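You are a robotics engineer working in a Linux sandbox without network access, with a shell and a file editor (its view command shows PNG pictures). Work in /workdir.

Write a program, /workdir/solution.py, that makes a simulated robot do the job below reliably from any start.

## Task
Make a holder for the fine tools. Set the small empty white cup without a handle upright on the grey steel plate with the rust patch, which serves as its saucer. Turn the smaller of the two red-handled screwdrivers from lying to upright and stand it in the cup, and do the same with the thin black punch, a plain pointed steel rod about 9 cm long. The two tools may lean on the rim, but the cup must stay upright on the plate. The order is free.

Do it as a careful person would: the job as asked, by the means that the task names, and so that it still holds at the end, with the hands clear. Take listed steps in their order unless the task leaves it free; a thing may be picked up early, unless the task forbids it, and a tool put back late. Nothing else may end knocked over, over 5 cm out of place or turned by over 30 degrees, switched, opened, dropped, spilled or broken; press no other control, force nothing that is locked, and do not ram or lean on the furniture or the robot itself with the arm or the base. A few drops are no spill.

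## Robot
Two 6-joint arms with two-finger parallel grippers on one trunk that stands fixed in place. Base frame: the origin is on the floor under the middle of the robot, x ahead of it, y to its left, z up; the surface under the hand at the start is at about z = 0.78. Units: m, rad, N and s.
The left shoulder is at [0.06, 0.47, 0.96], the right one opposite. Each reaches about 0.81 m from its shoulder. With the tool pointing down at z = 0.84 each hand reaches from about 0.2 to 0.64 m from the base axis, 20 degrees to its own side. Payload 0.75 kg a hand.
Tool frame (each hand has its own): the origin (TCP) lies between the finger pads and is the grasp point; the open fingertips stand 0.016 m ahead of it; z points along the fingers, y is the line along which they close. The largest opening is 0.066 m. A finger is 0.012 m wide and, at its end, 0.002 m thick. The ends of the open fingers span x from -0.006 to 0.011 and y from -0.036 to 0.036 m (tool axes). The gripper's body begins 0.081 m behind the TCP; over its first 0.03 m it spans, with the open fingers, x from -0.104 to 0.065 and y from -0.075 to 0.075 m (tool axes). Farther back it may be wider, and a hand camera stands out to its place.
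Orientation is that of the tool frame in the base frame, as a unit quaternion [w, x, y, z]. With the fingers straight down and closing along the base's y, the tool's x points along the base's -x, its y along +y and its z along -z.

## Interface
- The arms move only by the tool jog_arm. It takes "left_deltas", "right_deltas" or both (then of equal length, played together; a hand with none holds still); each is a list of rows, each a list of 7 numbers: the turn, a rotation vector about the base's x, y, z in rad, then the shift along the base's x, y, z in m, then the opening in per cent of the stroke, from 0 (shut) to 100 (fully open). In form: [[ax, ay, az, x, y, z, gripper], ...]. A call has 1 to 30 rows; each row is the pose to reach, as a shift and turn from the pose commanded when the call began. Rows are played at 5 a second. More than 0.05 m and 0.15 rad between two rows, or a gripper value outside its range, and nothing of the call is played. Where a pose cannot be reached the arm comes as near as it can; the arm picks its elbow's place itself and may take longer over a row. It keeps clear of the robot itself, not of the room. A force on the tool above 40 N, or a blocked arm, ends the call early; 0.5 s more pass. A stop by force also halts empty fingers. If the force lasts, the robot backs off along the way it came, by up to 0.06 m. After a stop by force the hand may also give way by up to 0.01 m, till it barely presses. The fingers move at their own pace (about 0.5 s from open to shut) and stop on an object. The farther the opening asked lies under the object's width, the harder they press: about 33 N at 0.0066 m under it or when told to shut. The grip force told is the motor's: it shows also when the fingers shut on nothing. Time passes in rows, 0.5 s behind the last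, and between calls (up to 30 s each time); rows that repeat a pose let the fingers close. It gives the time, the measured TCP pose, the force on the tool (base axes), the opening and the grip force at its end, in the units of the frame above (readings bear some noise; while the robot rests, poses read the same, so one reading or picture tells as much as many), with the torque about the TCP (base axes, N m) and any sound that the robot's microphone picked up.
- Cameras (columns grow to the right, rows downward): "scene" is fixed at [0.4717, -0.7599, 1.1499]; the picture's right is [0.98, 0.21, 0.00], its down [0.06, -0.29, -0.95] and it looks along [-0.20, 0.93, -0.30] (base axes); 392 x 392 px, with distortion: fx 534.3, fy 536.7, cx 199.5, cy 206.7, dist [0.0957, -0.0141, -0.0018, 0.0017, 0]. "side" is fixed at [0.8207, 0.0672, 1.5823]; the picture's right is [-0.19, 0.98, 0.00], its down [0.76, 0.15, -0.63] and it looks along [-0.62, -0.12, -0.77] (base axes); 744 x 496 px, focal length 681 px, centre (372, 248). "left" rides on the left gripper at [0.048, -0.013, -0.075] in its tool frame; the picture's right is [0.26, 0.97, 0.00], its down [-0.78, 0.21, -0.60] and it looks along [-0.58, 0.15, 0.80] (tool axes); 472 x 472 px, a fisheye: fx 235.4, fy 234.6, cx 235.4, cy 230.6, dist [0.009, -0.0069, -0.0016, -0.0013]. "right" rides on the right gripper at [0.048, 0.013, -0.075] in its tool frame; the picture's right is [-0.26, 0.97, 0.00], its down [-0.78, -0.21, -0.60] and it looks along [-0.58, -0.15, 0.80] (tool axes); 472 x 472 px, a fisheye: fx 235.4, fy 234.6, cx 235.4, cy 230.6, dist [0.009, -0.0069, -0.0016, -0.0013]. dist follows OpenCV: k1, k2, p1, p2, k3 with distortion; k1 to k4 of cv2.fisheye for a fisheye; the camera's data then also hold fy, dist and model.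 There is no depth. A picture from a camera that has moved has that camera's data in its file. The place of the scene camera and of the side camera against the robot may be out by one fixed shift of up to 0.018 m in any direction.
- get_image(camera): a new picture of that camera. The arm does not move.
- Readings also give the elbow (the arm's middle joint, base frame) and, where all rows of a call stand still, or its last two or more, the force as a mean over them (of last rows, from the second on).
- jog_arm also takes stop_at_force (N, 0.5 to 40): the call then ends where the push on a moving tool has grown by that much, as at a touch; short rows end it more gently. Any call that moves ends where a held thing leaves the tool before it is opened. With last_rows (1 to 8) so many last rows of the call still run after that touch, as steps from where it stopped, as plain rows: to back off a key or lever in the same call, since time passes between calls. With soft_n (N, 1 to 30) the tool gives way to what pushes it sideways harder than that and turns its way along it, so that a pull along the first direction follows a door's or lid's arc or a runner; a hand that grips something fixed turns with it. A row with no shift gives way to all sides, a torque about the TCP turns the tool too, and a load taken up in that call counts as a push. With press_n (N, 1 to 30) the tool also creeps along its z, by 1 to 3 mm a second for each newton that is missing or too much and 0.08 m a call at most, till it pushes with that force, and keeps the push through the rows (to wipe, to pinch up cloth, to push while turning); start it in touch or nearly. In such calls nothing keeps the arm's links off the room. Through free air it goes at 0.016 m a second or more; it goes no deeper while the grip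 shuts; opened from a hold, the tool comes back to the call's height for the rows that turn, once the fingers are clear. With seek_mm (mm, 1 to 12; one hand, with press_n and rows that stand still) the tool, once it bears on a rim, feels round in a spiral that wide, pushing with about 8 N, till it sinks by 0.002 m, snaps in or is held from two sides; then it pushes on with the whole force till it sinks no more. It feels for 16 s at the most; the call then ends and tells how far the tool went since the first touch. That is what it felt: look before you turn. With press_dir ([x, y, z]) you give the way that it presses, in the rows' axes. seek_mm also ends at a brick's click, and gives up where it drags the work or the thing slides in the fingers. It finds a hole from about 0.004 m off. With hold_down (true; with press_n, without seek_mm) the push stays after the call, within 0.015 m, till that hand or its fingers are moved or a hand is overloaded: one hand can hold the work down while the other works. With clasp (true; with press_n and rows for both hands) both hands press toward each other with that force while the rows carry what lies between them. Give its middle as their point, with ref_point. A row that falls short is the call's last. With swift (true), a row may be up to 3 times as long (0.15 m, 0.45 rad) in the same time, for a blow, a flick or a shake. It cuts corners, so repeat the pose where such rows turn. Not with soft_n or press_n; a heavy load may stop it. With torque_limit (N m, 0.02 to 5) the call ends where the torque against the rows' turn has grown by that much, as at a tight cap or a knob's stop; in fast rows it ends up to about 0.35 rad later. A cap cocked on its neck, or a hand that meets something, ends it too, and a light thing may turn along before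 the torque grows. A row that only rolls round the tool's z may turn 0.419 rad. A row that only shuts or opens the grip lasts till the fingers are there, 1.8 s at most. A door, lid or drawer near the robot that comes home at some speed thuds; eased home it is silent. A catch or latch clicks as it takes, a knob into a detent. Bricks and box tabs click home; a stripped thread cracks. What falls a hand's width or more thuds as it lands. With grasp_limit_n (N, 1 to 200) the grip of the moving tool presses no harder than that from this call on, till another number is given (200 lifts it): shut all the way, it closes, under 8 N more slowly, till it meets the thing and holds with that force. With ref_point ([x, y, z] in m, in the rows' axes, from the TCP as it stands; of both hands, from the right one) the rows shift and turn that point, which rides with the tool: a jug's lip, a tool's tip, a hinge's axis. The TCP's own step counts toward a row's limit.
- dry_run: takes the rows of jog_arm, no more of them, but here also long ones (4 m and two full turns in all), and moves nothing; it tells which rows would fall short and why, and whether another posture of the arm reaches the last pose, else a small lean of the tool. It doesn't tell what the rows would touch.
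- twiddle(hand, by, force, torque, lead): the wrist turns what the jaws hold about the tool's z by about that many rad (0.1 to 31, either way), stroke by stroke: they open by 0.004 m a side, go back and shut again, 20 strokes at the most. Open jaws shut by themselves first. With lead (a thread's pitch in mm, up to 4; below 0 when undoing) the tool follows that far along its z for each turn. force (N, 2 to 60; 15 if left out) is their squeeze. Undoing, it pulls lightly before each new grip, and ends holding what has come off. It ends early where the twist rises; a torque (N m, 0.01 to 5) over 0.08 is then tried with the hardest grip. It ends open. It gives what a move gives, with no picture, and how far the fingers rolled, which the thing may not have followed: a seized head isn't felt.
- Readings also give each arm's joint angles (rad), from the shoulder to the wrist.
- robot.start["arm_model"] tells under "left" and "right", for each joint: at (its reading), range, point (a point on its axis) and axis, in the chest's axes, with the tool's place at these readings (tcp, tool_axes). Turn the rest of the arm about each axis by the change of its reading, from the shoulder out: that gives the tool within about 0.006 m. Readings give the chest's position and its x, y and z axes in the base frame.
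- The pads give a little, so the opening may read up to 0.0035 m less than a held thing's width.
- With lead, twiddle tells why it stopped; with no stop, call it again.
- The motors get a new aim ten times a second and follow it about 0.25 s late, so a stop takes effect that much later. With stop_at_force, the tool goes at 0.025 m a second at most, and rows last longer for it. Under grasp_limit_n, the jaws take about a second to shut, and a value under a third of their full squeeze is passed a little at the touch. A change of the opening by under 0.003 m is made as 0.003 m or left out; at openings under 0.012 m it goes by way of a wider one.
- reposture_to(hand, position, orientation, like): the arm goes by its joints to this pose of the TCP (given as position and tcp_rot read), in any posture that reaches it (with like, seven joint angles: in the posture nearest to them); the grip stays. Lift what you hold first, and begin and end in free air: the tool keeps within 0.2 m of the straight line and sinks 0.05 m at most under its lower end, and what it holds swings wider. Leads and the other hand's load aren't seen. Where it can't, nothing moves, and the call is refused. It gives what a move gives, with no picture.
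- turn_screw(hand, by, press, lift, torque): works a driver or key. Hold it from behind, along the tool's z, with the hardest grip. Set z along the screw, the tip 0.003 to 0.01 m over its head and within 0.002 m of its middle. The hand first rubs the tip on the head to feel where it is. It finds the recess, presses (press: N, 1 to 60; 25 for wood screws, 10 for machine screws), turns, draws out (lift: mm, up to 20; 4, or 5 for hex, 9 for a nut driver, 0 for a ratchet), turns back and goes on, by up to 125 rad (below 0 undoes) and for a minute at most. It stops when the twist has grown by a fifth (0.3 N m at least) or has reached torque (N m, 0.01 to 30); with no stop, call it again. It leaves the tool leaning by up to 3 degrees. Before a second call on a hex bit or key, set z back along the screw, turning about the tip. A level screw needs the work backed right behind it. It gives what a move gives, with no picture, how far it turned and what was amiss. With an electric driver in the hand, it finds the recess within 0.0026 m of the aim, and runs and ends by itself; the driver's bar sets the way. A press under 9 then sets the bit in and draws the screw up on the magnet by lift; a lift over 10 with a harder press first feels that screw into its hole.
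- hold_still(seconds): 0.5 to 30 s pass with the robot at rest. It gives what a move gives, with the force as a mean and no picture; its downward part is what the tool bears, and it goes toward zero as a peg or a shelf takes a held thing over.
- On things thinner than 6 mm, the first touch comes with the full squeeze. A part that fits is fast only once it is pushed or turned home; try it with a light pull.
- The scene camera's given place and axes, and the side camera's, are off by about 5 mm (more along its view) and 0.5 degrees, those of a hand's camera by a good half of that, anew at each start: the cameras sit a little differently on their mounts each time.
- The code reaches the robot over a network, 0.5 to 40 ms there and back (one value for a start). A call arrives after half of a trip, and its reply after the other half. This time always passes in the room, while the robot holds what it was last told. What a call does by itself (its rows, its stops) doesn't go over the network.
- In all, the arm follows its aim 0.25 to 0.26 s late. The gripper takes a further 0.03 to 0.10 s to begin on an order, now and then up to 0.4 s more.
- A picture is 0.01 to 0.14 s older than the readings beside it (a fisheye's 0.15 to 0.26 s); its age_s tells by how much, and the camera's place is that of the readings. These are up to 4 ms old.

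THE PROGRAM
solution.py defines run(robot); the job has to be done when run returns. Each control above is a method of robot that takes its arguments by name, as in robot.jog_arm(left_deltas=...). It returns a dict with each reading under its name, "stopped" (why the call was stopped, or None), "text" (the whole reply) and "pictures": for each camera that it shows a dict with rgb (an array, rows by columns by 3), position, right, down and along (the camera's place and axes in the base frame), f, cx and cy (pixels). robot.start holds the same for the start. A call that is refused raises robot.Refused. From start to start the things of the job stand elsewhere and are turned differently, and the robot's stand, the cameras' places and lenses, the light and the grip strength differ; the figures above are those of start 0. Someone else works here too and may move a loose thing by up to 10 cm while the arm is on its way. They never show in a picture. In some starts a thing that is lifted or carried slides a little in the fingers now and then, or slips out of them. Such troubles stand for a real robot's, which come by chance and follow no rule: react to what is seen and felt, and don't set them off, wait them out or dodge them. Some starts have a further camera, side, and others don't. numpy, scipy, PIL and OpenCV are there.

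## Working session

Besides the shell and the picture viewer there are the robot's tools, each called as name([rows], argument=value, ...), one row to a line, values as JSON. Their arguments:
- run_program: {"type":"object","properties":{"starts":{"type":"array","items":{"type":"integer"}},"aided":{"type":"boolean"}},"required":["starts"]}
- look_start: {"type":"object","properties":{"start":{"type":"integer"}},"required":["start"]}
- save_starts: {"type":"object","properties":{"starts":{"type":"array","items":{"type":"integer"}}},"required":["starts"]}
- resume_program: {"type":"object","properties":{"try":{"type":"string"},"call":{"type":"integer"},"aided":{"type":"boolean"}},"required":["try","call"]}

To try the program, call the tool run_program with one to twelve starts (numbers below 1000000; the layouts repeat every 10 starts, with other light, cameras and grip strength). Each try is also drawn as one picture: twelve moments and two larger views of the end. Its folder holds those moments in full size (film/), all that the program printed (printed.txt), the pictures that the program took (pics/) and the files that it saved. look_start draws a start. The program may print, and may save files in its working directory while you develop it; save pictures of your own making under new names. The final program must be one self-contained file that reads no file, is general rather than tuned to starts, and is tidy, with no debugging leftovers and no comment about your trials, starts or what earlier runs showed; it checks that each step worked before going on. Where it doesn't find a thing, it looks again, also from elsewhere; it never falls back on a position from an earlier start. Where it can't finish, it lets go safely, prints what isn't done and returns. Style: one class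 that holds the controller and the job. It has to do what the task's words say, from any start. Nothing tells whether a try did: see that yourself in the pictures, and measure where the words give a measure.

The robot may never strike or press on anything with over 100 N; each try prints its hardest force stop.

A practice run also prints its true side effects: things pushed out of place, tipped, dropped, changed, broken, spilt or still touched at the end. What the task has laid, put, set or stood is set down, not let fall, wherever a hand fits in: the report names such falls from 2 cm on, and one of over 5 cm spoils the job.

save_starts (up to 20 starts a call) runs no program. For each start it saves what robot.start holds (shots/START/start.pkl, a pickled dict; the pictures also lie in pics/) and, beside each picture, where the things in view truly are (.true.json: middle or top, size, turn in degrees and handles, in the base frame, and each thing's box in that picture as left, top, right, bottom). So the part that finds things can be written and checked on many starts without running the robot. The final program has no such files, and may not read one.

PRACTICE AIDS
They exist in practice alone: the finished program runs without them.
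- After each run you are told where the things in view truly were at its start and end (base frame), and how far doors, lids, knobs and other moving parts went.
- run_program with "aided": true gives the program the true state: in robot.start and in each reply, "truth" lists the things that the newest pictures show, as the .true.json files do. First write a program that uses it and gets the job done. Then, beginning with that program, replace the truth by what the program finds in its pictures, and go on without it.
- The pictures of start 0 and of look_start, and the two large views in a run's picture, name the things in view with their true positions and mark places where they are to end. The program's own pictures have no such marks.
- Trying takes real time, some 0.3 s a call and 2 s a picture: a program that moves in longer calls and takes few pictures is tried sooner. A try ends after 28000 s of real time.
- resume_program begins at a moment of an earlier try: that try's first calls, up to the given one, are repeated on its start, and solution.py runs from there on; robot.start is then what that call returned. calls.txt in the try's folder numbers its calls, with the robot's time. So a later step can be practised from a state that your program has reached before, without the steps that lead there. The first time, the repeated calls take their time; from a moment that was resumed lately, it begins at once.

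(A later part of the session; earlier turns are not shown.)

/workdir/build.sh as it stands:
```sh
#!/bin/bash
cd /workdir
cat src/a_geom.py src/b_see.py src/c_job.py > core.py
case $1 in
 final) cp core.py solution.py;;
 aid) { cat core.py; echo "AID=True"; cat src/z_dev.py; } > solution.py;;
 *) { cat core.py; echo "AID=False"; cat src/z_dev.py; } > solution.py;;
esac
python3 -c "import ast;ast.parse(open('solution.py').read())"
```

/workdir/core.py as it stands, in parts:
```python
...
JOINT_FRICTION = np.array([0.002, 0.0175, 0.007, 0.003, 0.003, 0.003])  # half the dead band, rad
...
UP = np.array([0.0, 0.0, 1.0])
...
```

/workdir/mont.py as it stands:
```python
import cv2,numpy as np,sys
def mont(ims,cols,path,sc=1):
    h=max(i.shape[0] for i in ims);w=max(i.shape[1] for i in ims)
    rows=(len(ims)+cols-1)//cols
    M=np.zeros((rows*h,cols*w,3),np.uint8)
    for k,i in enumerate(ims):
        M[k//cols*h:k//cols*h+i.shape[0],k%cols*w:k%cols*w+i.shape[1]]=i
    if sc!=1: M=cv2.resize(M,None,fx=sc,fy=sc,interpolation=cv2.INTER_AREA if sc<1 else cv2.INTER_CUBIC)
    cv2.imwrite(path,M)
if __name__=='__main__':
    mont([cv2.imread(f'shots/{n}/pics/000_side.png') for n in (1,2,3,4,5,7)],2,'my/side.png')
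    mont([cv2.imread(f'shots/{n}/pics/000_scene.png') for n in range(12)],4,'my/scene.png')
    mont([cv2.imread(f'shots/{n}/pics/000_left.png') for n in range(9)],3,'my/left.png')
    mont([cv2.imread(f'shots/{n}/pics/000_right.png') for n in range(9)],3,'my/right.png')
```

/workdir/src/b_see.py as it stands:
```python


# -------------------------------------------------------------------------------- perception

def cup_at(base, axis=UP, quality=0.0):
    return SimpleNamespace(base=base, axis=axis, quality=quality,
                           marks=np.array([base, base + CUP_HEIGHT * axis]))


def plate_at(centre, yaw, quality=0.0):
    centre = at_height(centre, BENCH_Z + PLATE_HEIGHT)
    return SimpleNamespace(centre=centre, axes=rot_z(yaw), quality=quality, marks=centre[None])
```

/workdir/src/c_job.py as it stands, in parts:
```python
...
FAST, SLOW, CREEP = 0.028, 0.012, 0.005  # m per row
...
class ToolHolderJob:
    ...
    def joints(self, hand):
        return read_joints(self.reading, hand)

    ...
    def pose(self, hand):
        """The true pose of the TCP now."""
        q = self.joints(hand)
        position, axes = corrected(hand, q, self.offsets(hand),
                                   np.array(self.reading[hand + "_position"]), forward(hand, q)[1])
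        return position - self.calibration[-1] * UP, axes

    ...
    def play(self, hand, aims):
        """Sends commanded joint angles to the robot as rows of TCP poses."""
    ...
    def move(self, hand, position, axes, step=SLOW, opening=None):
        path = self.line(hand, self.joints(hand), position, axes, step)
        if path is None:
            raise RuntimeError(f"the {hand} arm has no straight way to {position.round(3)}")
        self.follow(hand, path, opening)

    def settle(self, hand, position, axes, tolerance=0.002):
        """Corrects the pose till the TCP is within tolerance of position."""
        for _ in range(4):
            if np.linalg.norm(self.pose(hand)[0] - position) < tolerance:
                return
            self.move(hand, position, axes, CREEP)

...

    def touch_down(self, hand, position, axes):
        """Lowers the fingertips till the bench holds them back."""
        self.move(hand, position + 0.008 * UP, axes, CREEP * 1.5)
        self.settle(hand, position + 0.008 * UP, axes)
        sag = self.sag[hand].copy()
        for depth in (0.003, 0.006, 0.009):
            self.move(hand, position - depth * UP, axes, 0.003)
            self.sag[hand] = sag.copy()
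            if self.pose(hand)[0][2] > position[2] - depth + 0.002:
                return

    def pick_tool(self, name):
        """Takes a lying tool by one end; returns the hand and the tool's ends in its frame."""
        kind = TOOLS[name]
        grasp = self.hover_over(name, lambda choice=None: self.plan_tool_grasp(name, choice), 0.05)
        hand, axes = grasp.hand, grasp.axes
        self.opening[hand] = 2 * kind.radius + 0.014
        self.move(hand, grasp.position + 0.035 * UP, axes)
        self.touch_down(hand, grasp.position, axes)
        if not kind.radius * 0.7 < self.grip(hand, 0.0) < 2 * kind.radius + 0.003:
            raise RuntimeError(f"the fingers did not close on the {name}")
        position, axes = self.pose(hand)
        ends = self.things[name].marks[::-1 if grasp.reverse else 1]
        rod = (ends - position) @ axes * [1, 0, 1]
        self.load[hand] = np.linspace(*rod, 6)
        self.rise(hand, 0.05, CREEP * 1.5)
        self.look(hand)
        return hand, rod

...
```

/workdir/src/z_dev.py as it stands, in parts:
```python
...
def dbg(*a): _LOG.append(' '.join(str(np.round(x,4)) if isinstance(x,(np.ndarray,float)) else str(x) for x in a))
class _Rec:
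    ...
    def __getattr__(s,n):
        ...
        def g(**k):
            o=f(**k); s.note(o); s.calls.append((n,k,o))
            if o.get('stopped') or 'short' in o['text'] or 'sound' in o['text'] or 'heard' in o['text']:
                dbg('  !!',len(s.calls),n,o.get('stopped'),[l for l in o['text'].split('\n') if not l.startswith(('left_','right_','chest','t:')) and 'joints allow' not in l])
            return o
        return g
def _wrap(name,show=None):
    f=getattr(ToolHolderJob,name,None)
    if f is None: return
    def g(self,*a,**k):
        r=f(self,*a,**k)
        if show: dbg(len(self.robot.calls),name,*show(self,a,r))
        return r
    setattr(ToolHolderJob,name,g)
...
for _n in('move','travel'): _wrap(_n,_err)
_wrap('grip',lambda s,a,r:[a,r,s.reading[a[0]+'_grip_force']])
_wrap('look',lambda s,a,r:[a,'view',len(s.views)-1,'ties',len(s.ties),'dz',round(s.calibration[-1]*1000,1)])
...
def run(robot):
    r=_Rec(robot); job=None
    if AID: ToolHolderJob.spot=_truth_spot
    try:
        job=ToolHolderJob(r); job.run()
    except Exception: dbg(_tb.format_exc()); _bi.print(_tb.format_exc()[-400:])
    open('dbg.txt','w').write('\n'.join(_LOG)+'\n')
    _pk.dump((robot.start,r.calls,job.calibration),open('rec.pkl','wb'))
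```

run_program(starts=[0], aided=true)

```text
start 0: the program ran to its end; ended at 124 s after 62 calls; force stops 1, the hardest at 40 N; side effects: none; picture: runs/004_start0/film.png
truly, at the start (base frame, m): soap cup middle [0.462, -0.246, 0.815], turned 119.0 degrees; steel plate middle [0.465, -0.08, 0.784], turned -90.0 degrees; small screwdriver middle [0.389, 0.256, 0.786], turned -128.0 degrees; centre punch middle [0.355, -0.034, 0.783], turned 145.0 degrees; tailstock handwheel middle [0.376, 0.312, 0.883], turned to -0.0 degrees (shut 0.0, open 360.0); drill lever middle [0.686, -0.395, 1.043], turned to -0.0 degrees (shut 0.0, open 72.0); large screwdriver middle [0.394, 0.193, 0.792], turned -112.0 degrees; emery stick middle [0.541, -0.355, 0.785], turned 85.0 degrees; drill switch middle [0.689, -0.35, 0.972], turned to 0.0 degrees (shut 0.0, open 24.0); t-handle key middle [0.445, 0.135, 0.784], turned -35.0 degrees; drill quill middle [0.72, -0.35, 0.948], slid to -0.0 (shut 0.0, open 0.036); hand file middle [0.588, -0.364, 0.791], turned 94.0 degrees; black lever middle [0.455, 0.202, 0.787], turned -162.0 degrees; socket screw middle [0.439, 0.214, 0.783], turned 71.0 degrees; feed handwheel middle [0.312, 0.33, 0.815], turned to 0.0 degrees (shut 0.0, open 360.0); wooden mallet middle [0.49, 0.096, 0.811], turned -90.0 degrees
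truly, at the end (base frame, m): soap cup middle [0.469, -0.084, 0.823], turned 134.0 degrees; steel plate middle [0.465, -0.08, 0.784], turned -90.0 degrees; small screwdriver middle [0.395, 0.253, 0.786], turned -130.0 degrees; centre punch middle [0.48, -0.089, 0.834], turned -14.0 degrees; large screwdriver middle [0.394, 0.193, 0.792], turned -112.0 degrees; socket screw middle [0.439, 0.214, 0.783], turned 71.0 degrees; black lever middle [0.455, 0.202, 0.787], turned -162.0 degrees; feed handwheel middle [0.312, 0.33, 0.815], turned to 0.0 degrees (shut 0.0, open 360.0); tailstock handwheel middle [0.376, 0.312, 0.883], turned to -0.0 degrees (shut 0.0, open 360.0); motor shaft middle [0.515, 0.214, 0.8], turned to -0.0 degrees (shut 0.0, open 360.0); t-handle key middle [0.445, 0.135, 0.784], turned -35.0 degrees; wooden mallet middle [0.49, 0.096, 0.811], turned -90.0 degrees; spare motor middle [0.542, 0.251, 0.828], turned -118.0 degrees; socket screw middle [0.526, 0.326, 0.782], turned 23.0 degrees; steel pin middle [0.537, 0.324, 0.781], turned -112.0 degrees; hex nut middle [0.515, 0.357, 0.782], turned -65.0 degrees
truly, parts that move: tailstock handwheel turns from 0 (shut) to 360 (open) degrees: -0 at the start, -0 to -0 on the way, -0 at the end; drill lever turns from 0 (shut) to 72 (open) degrees: -0 at the start, -0 to -0 on the way, -0 at the end; drill switch turns from 0 (shut) to 24 (open) degrees: 0 at the start, 0 to 0 on the way, 0 at the end; drill quill slides from 0 (shut) to 36 (open) mm: -0 at the start, -0 to -0 on the way, -0 at the end; feed handwheel turns from 0 (shut) to 360 (open) degrees: 0 at the start, 0 to 0 on the way, 0 at the end; motor shaft turns from 0 (shut) to 360 (open) degrees: -0 at the start, -0 to -0 on the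 way, -0 at the end; cross slide slides from -22 (shut) to 9 (open) mm: -0 at the start, -0 to -0 on the way, -0 at the end; first chuck jaw slides from 0 (shut) to 4 (open) mm: 0 at the start, 0 to 0 on the way, 0 at the end
.play(hand, [self.aim[hand]] * 4)
    ~~~~~~~~~^^^^^^^^^^^^^^^^^^^^^^^^^^^^
  File "solution.py", line 473, in play
    raise RuntimeError(f"the {hand} arm stopped: {self.reading['stopped'] or 'short'}")
RuntimeError: the left arm stopped: stopped in row 1 (left hand): the force on the tool passed its limit at 40 N (the readings are from after the stop); the commanded pose is now the measured one
```

```bash
cd /workdir && cat runs/004_start0/dbg.txt | cut -c1-330; cat runs/004_start0/calls.txt | cut -c1-150 | tail -20
```

```text
1 travel right [ 0.27 -0.4   1.1 ] err [-3.5  2.2  0.9] [-0.1 -0.7  0.1] F [9.4, 4.3, 6.1]
2 travel left [0.4  0.3  1.04] err [-0.7 -1.6 -0.9] [ 0.  -0.2 -0. ] F [13.8, -8.6, 5.8]
3 look ('left',) view 2 ties 0 dz 0.0
4 travel left [0.38 0.16 0.99] err [ 2.7 -1.1 -2.7] [-0.1 -0.1 -0.1] F [-13.0, 15.4, -6.5]
5 look ('left',) view 3 ties 0 dz 0.0
6 travel left [0.4  0.08 0.98] err [ 0.9  2.5 -5.6] [0.7 0.6 0.4] F [13.2, -15.8, 0.9]
7 look ('left',) view 4 ties 0 dz 0.0
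8 travel left [0.36 0.05 0.98] err [-1.4  0.2  3.1] [-0.1  0.  -0.4] F [-13.7, 19.9, -6.8]
9 look ('left',) view 5 ties 0 dz 0.0
10 travel left [0.27 0.4  1.1 ] err [-2.   0.3  1.5] [-0.2 -1.  -0. ] F [11.0, -4.7, 6.0]
11 travel right [ 0.4  -0.3   1.04] err [ 3.4 -4.4 -7.4] [-0.6  1.1 -0.1] F [-13.0, -7.3, -4.4]
12 look ('right',) view 6 ties 0 dz 0.0
13 travel right [ 0.38 -0.16  0.99] err [-0.1  1.4 -1.9] [-0.2 -0.4 -0.2] F [-13.1, -14.1, -5.8]
14 look ('right',) view 7 ties 0 dz 0.0
15 travel right [ 0.4  -0.08  0.98] err [ 3.7 -1.2 -1.3] [-0.4  0.5 -0.2] F [12.5, 14.4, 1.3]
16 look ('right',) view 8 ties 0 dz 0.0
17 travel right [ 0.36 -0.05  0.98] err [-1.   0.7 -0.9] [0.5 0.3 0.2] F [-14.1, -19.6, -6.6]
18 look ('right',) view 9 ties 0 dz 0.0
18 survey 43 0.2675 [-0.1  0.9 -0.3  2.6  2.5  0.1] [ 0.6  0.1  0.1  1.3 -1.6  5.5] {'cup': ([[0.462, -0.246, 0.78], [0.462, -0.246, 0.85]], 0.0), 'plate': ([[0.465, -0.08, 0.788]], 0.0), 'punch': ([[0.32, -0.009, 0.784], [0.39, -0.059, 0.784]], 0.0), 'screwdriver': ([[0.362, 0.221, 0.786], [0.416, 0.291, 0.786]], 0.0)}
19 travel right [ 0.462 -0.246  0.892] err [ 2.   2.9 -0.9] [-0.4 -0.2 -0.1] F [14.9, 9.0, -2.5]
20 look ('right',) view 10 ties 46 dz -3.5
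20 update cup 0.0 [[0.462, -0.246, 0.78], [0.462, -0.246, 0.85]]
20 hover_over cup ('right', 12, 0) 0.7295
21 move right [ 0.462 -0.246  0.877] err [ 0.4 -0.3  2. ] [-0.2 -0.  -0.1] F [2.5, 1.5, 4.8]
22 move right [ 0.462 -0.246  0.877] err [ 0.3 -0.2  0.6] [ 0.1 -0.2 -0. ] F [2.2, 2.0, 6.0]
23 move right [ 0.462 -0.246  0.832] err [ 0.5 -0.3 -0.6] [ 0.  -0.1 -0. ] F [1.4, 1.5, 6.6]
24 look ('right',) view 11 ties 49 dz -3.1
25 grip ('right', 0.0) 0.0526 32.9
26 move right [ 0.463 -0.246  0.853] err [-0.4 -0.2 -1.7] [0.  0.1 0.2] F [-0.3, -0.7, -9.2]
27 look ('right',) view 12 ties 52 dz -3.3
28 move right [ 0.466 -0.08   0.853] err [ 1.4 -2.3 -0.5] [-0.5 -0.   0.2] F [-14.8, -15.2, -0.7]
29 look ('right',) view 13 ties 55 dz -3.4
30 move right [ 0.466 -0.08   0.837] err [-0.3  0.4  1.3] [ 0.  -0.1 -0. ] F [2.7, 0.5, 7.5]
31 grip ('right', 0.066) 0.0659 0.0
33 look ('right',) view 14 ties 58 dz -3.5
33 update cup 0.004 [[0.469, -0.083, 0.788], [0.469, -0.083, 0.858]]
34 travel right [ 0.324 -0.012  0.847] err [0.4 1.6 3.3] [ 0.9 -0.4  0.4] F [1.6, 3.8, 5.2]
35 look ('right',) view 15 ties 61 dz -3.2
35 update punch 0.0 [[0.3198, -0.0093, 0.7835], [0.3902, -0.0587, 0.7835]]
35 hover_over punch ('right', 0, 10) 1.1963
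36 move right [ 0.324 -0.012  0.832] err [ 0.2 -0.4  0.3] [-0.2 -0.   0. ] F [2.8, 4.0, 5.2]
37 move right [ 0.324 -0.012  0.805] err [-0.5  0.1 -0.1] [ 0.4 -0.2 -0.1] F [1.7, 2.7, 4.7]
38 move right [ 0.324 -0.012  0.794] err [-0.3  1.   2.5] [ 0.2 -0.2  0.2] F [-7.8, -15.1, 7.4]
39 grip ('right', 0.0) 0.0055 33.6
41 look ('right',) view 16 ties 64 dz -3.4
42 travel right [ 0.522 -0.104  0.956] err [-0.5 -1.7  5.2] [ 0.1 -0.4  0.8] F [-17.7, -9.9, -1.2]
43 look ('right',) view 17 ties 67 dz -3.5
43 update cup 0.0 [[0.469, -0.083, 0.788], [0.469, -0.083, 0.858]]
45 travel right [ 0.466 -0.079  0.959] err [-1.1 -0.3 -1.8] [ 0.8  1.  -1.3] F [1.1, 3.5, 4.2]
46 move right [ 0.466 -0.079  0.959] err [ 0.2  0.6 -1.4] [ 0.4  0.3 -0.4] F [5.2, 9.9, -4.3]
47 look ('right',) view 18 ties 67 dz -3.5
48 move right [ 0.466 -0.079  0.877] err [-1.  -0.2 -3.4] [-0.5  0.4  0.3] F [-5.6, -10.6, 4.9]
49 look ('right',) view 19 ties 68 dz -3.8
50 grip ('right', 0.019) 0.0195 0.1
51 move right [ 0.439 -0.071  0.907] err [ 0.5 -0.3 -0.5] [-0.4 -0.1  0. ] F [7.0, 12.7, -7.5]
53 travel right [ 0.474 -0.107  0.936] err [ 2.8 -3.3  6.8] [-0.1 -0.5 -0.5] F [15.9, 12.7, 5.1]
54 look ('right',) view 20 ties 71 dz -3.6
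54 update cup 0.001 [[0.469, -0.084, 0.788], [0.469, -0.084, 0.858]]
55 travel right [ 0.27 -0.4   1.1 ] err [-5.6 -2.   0.1] [-0.6 -0.7  0. ] F [10.1, 5.0, 6.0]
56 travel left [0.364 0.224 0.847] err [ 1.5 -1.  -2.3] [ 0.1  0.3 -0.2] F [0.8, -3.7, 5.8]
57 look ('left',) view 21 ties 74 dz -3.5
57 update screwdriver 0.0 [[0.3619, 0.2213, 0.786], [0.4161, 0.2907, 0.786]]
57 hover_over screwdriver ('left', 0, 20) 6.9488
58 move left [0.364 0.224 0.832] err [1.2 1.3 0.3] [ 0.4 -0.2  0.5] F [2.6, -1.4, 6.5]
59 move left [0.364 0.224 0.805] err [-0.8 -0.2 -0.3] [-0.1 -0.1  0.1] F [2.5, -1.6, 6.4]
60 move left [0.364 0.224 0.794] err [-0.9 -0.8  1.7] [ 0.2  0.  -0. ] F [-4.4, 3.7, 15.4]
61 move left [0.364 0.224 0.791] err [-0.5 -0.9  4.6] [ 0.1 -0.2 -0.3] F [-2.3, -2.5, 20.1]
  !! 62 jog_arm stopped in row 1 (left hand): the force on the tool passed its limit at 40 N (the readings are from after the stop); the commanded pose is now the measured one ['stops so far: 1, the hardest at 40 N', 'stopped in row 1 (left hand): the force on the tool passed its limit at 40 N (the readings are from after the st
Traceback (most recent call last):
  File "solution.py", line 923, in run
    job=ToolHolderJob(r); job.run()
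                          ~~~~~~~^^
  File "solution.py", line 870, in run
    self.stand_tool(name)
    ~~~~~~~~~~~~~~~^^^^^^
  File "solution.py", line 846, in stand_tool
    hand, rod = self.pick_tool(name)
                ~~~~~~~~~~~~~~^^^^^^
  File "solution.py", line 835, in pick_tool
    if not kind.radius * 0.7 < self.grip(hand, 0.0) < 2 * kind.radius + 0.003:
                               ~~~~~~~~~^^^^^^^^^^^
  File "solution.py", line 900, in g
    r=f(self,*a,**k)
  File "solution.py", line 478, in grip
    self.play(hand, [self.aim[hand]] * 4)
    ~~~~~~~~~^^^^^^^^^^^^^^^^^^^^^^^^^^^^
  File "solution.py", line 473, in play
    raise RuntimeError(f"the {hand} arm stopped: {self.reading['stopped'] or 'short'}")
RuntimeError: the left arm stopped: stopped in row 1 (left hand): the force on the tool passed its limit at 40 N (the readings are from after the stop); the commanded pose is now the measured one

43 81.9 s get_image
44 89.3 s jog_arm
45 90.6 s jog_arm
46 91.7 s jog_arm
47 91.8 s get_image
48 96.7 s jog_arm
49 96.7 s get_image
50 98.9 s jog_arm
51 101.5 s jog_arm
52 103.0 s jog_arm
53 106.8 s jog_arm
54 106.8 s get_image
55 111.6 s jog_arm
56 117.6 s jog_arm
57 117.6 s get_image
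58 119.6 s jog_arm
59 121.1 s jog_arm
60 122.6 s jog_arm
61 123.8 s jog_arm
62 124.5 s jog_arm
```

View /workdir/runs/004_start0/film.png

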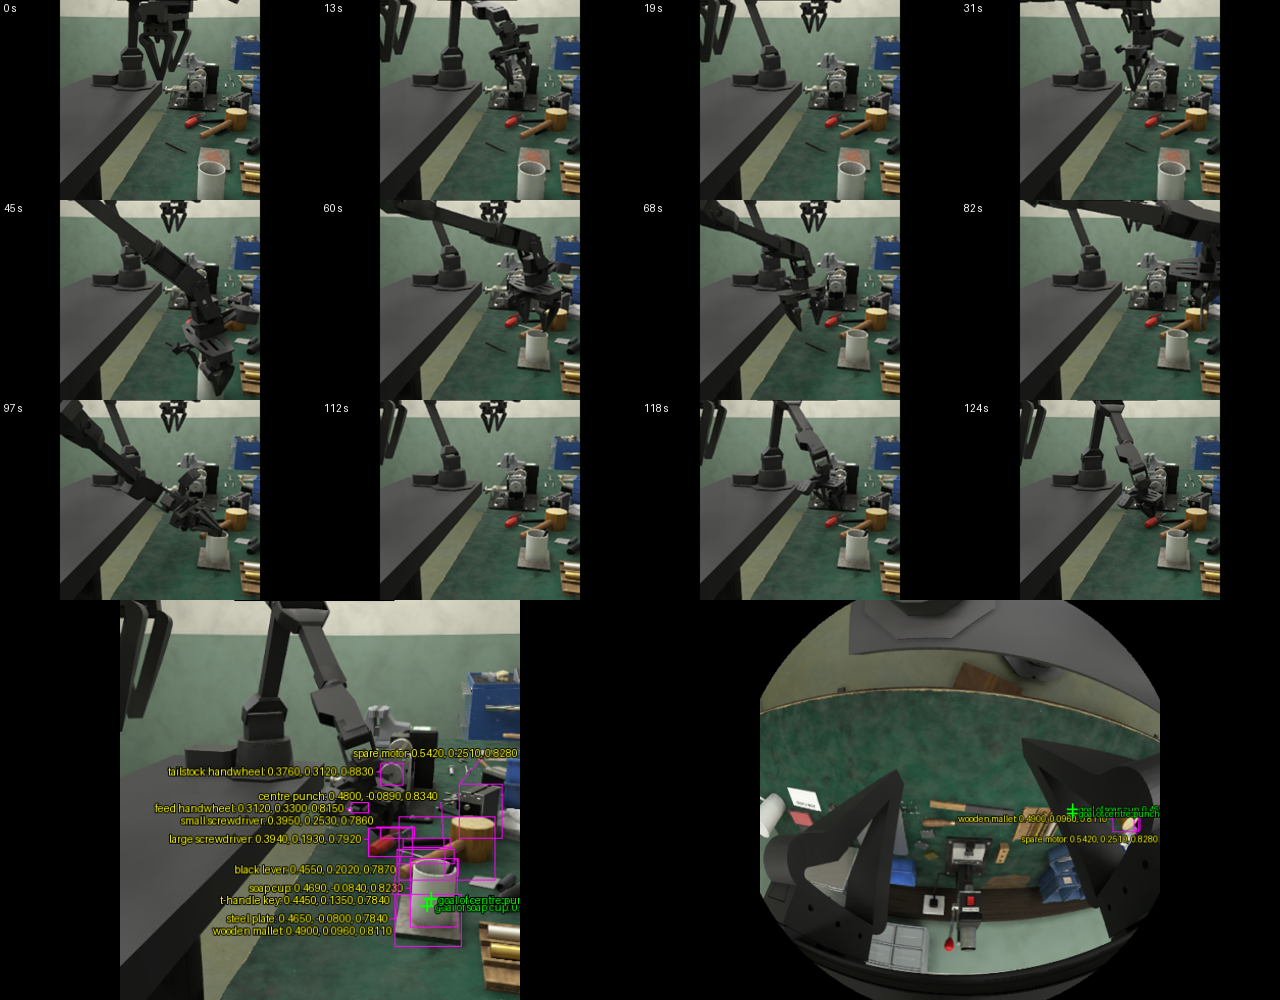

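```bash
cd /workdir && cat > show.py <<'E'
import pickle,sys,cv2,numpy as np
from mont import mont
def load(run): return pickle.load(open(f'runs/{run}/rec.pkl','rb'))
if __name__=='__main__':
    st,calls,cal=load(sys.argv[1])
    want=[int(x) for x in sys.argv[2].split(',')] if len(sys.argv)>2 and sys.argv[2]!='all' else None
    ims=[]
    for i,(n,k,o) in enumerate(calls,1):
        if n=='get_image' and (want is None or i in want):
            im=np.ascontiguousarray(o['pictures'][k['camera']]['rgb'][...,::-1])
            cv2.putText(im,f'{i} {k["camera"]}',(3,15),0,0.55,(0,255,255),1); ims.append(im)
    mont(ims,int(sys.argv[3]) if len(sys.argv)>3 else 3,'my/v.png',float(sys.argv[4]) if len(sys.argv)>4 else 1)
E
python3 show.py 004_start0 20,24,27,29,33,35,41,43,47,49,54,57 4 0.9; python3 - <<'E'
from show import load
st,calls,cal=load('004_start0')
print(calls[61][2]['text'][:1500])
E
```

```text
t: 124.5
left_position: [0.3596, 0.2137, 0.7948]
left_tcp_rot: [-0.053, 0.883, 0.443, 0.142]
left_contact_force: [-5.3, 5.2, 3.6]
left_mean force: [-5.93, -0.79, 23.08]
left_ft_torque: [-0.26, -0.21, -0.17]
left_opening: 0.0133
left_grip_force: 0.0
left_joint angles: [0.859, 0.466, 0.0, 1.906, -0.41, 0.848, -1.066]
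left_elbow: [0.1829, 0.3282, 1.201]
right_position: [0.2578, -0.411, 1.0961]
right_tcp_rot: [-0.007, -0.212, 0.977, -0.018]
right_contact_force: [-1.1, -1.2, -2.3]
right_mean force: [5.04, 2.83, 1.85]
right_ft_torque: [0.12, -0.32, 0.01]
right_opening: 0.0659
right_grip_force: 0.0
right_joint angles: [0.323, -0.485, 0.0, 1.913, -0.035, 1.731, -0.112]
right_elbow: [-0.0229, -0.4979, 1.253]
left joints allow a turn about the tool's z of: [1.92, -4.014]
chest position: [-0.0003, 0.0002, 0.96]
chest axes: [[1.0, 0.0, 0.0002], [0.0, 1.0, 0.0], [-0.0002, 0.0, 1.0]]
stops so far: 1, the hardest at 40 N
stopped in row 1 (left hand): the force on the tool passed its limit at 40 N (the readings are from after the stop); the commanded pose is now the measured one
```

View /workdir/my/v.png

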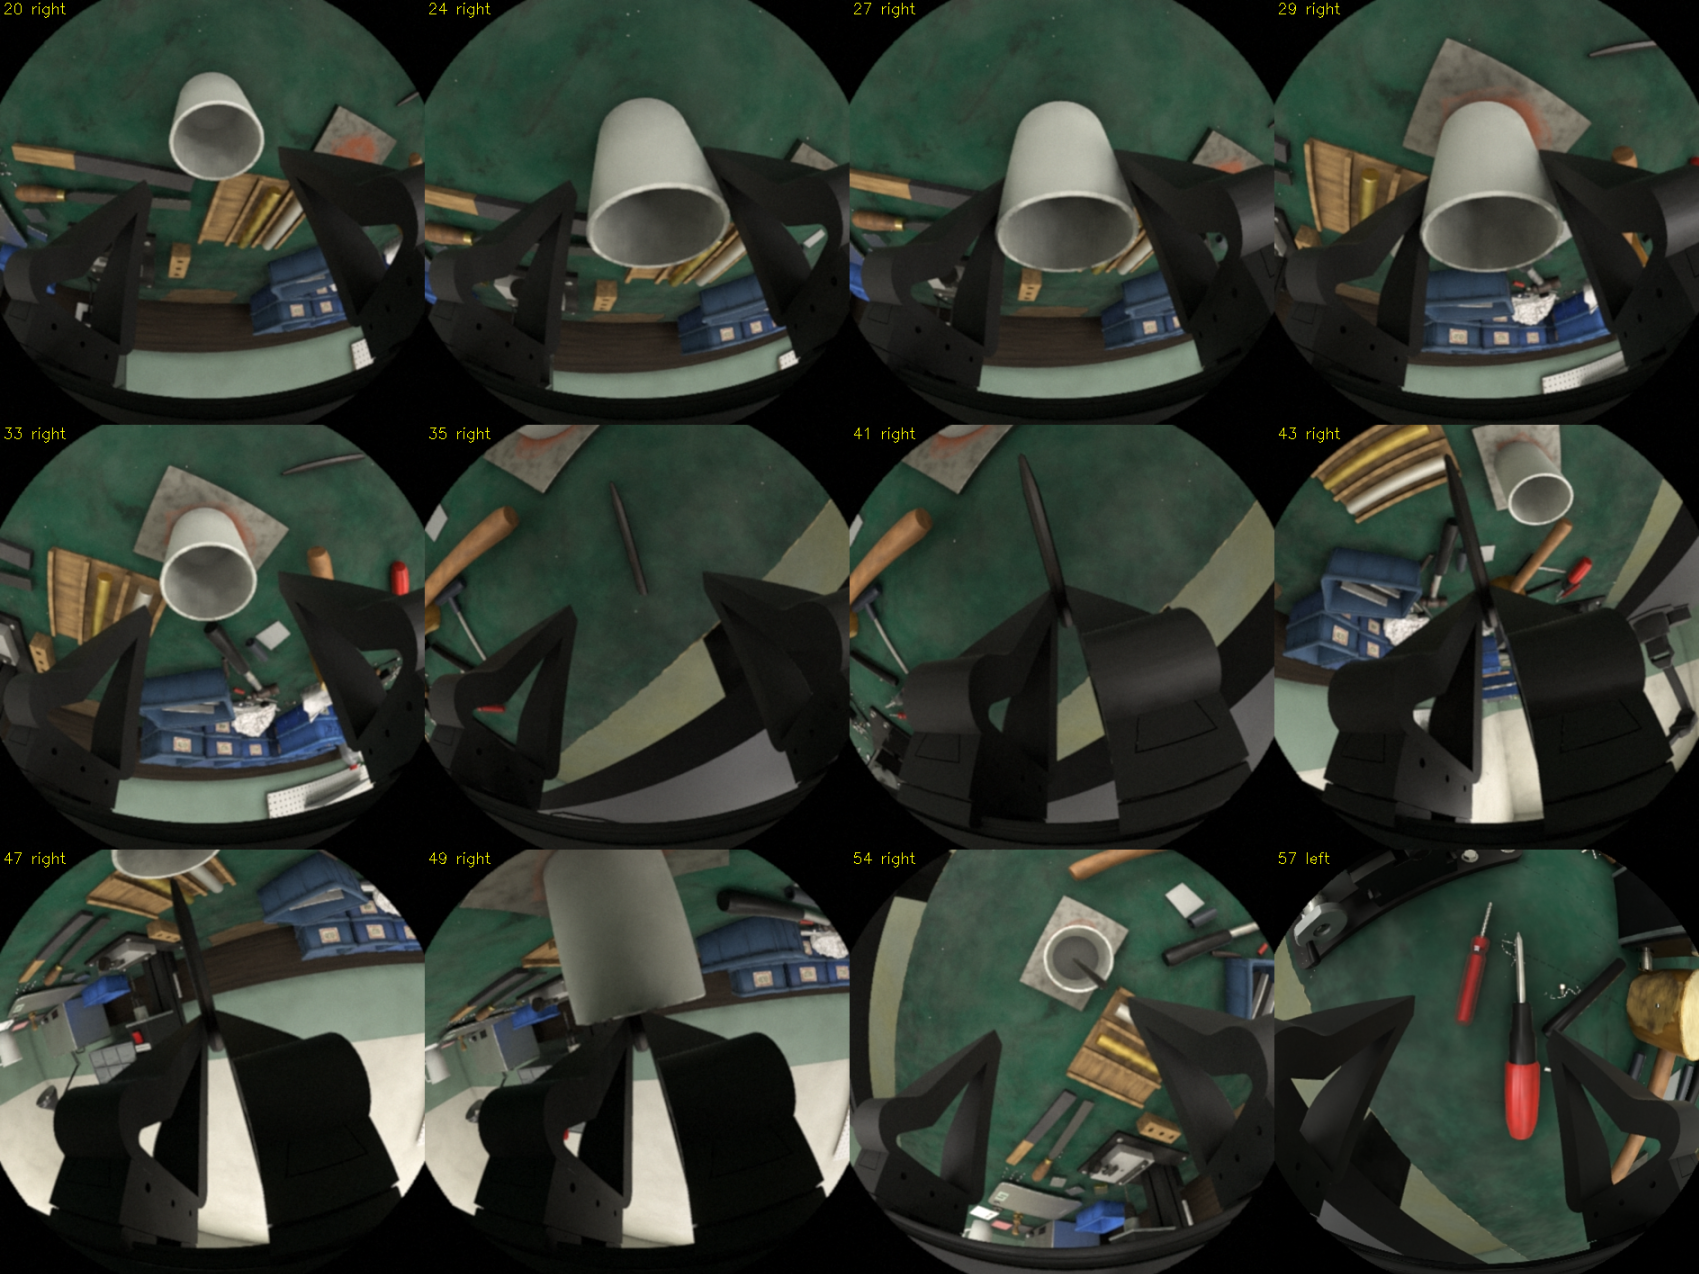

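```bash
cd /workdir && python3 - <<'E'
s=open('src/c_job.py').read()
old=s[s.index("    def touch_down("):s.index("    def pick_tool(")]
new='''    def touch_down(self, hand, position, axes):
        """Lowers the fingertips till the bench holds them back, then takes the load off them."""
        self.move(hand, position + 0.007 * UP, axes, CREEP * 1.5)
        self.settle(hand, position + 0.007 * UP, axes)
        sag, over = self.sag[hand].copy(), self.joints(hand)
        for depth in (0.002, 0.0045, 0.007):
            self.move(hand, position - depth * UP, axes, 0.003)
            self.sag[hand] = sag.copy()
            if self.pose(hand)[0][2] > position[2] - depth + 0.002:
                break
        q = self.joints(hand)
        self.play(hand, [q + sag + 0.7 * np.sign(over - q) * JOINT_FRICTION] * 2)

'''
s=s.replace(old,new)
open('src/c_job.py','w').write(s)
s=open('src/z_dev.py').read()
s=s.replace("_wrap('grip',","_wrap('touch_down',_err)\n_wrap('grip',")
s=s.replace("if o.get('stopped') or 'short' in o['text'] or 'sound' in o['text'] or 'heard' in o['text']:\n                dbg('  !!',len(s.calls),n,o.get('stopped'),[l for l in o['text'].split('\\n') if not l.startswith(('left_','right_','chest','t:')) and 'joints allow' not in l])",
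"x=[l for l in o['text'].split('\\n') if not l.startswith(('left_','right_','chest','t:','stops so far')) and 'joints allow' not in l]\n            if n!='get_image' and (x or o.get('stopped')): dbg('  !!',len(s.calls),n,x)")
s=s.replace("_bi.print(_tb.format_exc()[-400:])","_bi.print(_tb.format_exc()[-150:])")
open('src/z_dev.py','w').write(s)
E
./build.sh aid; grep -n "'  !!'" src/z_dev.py
```

```text
16:            if n!='get_image' and (x or o.get('stopped')): dbg('  !!',len(s.calls),n,x)
```

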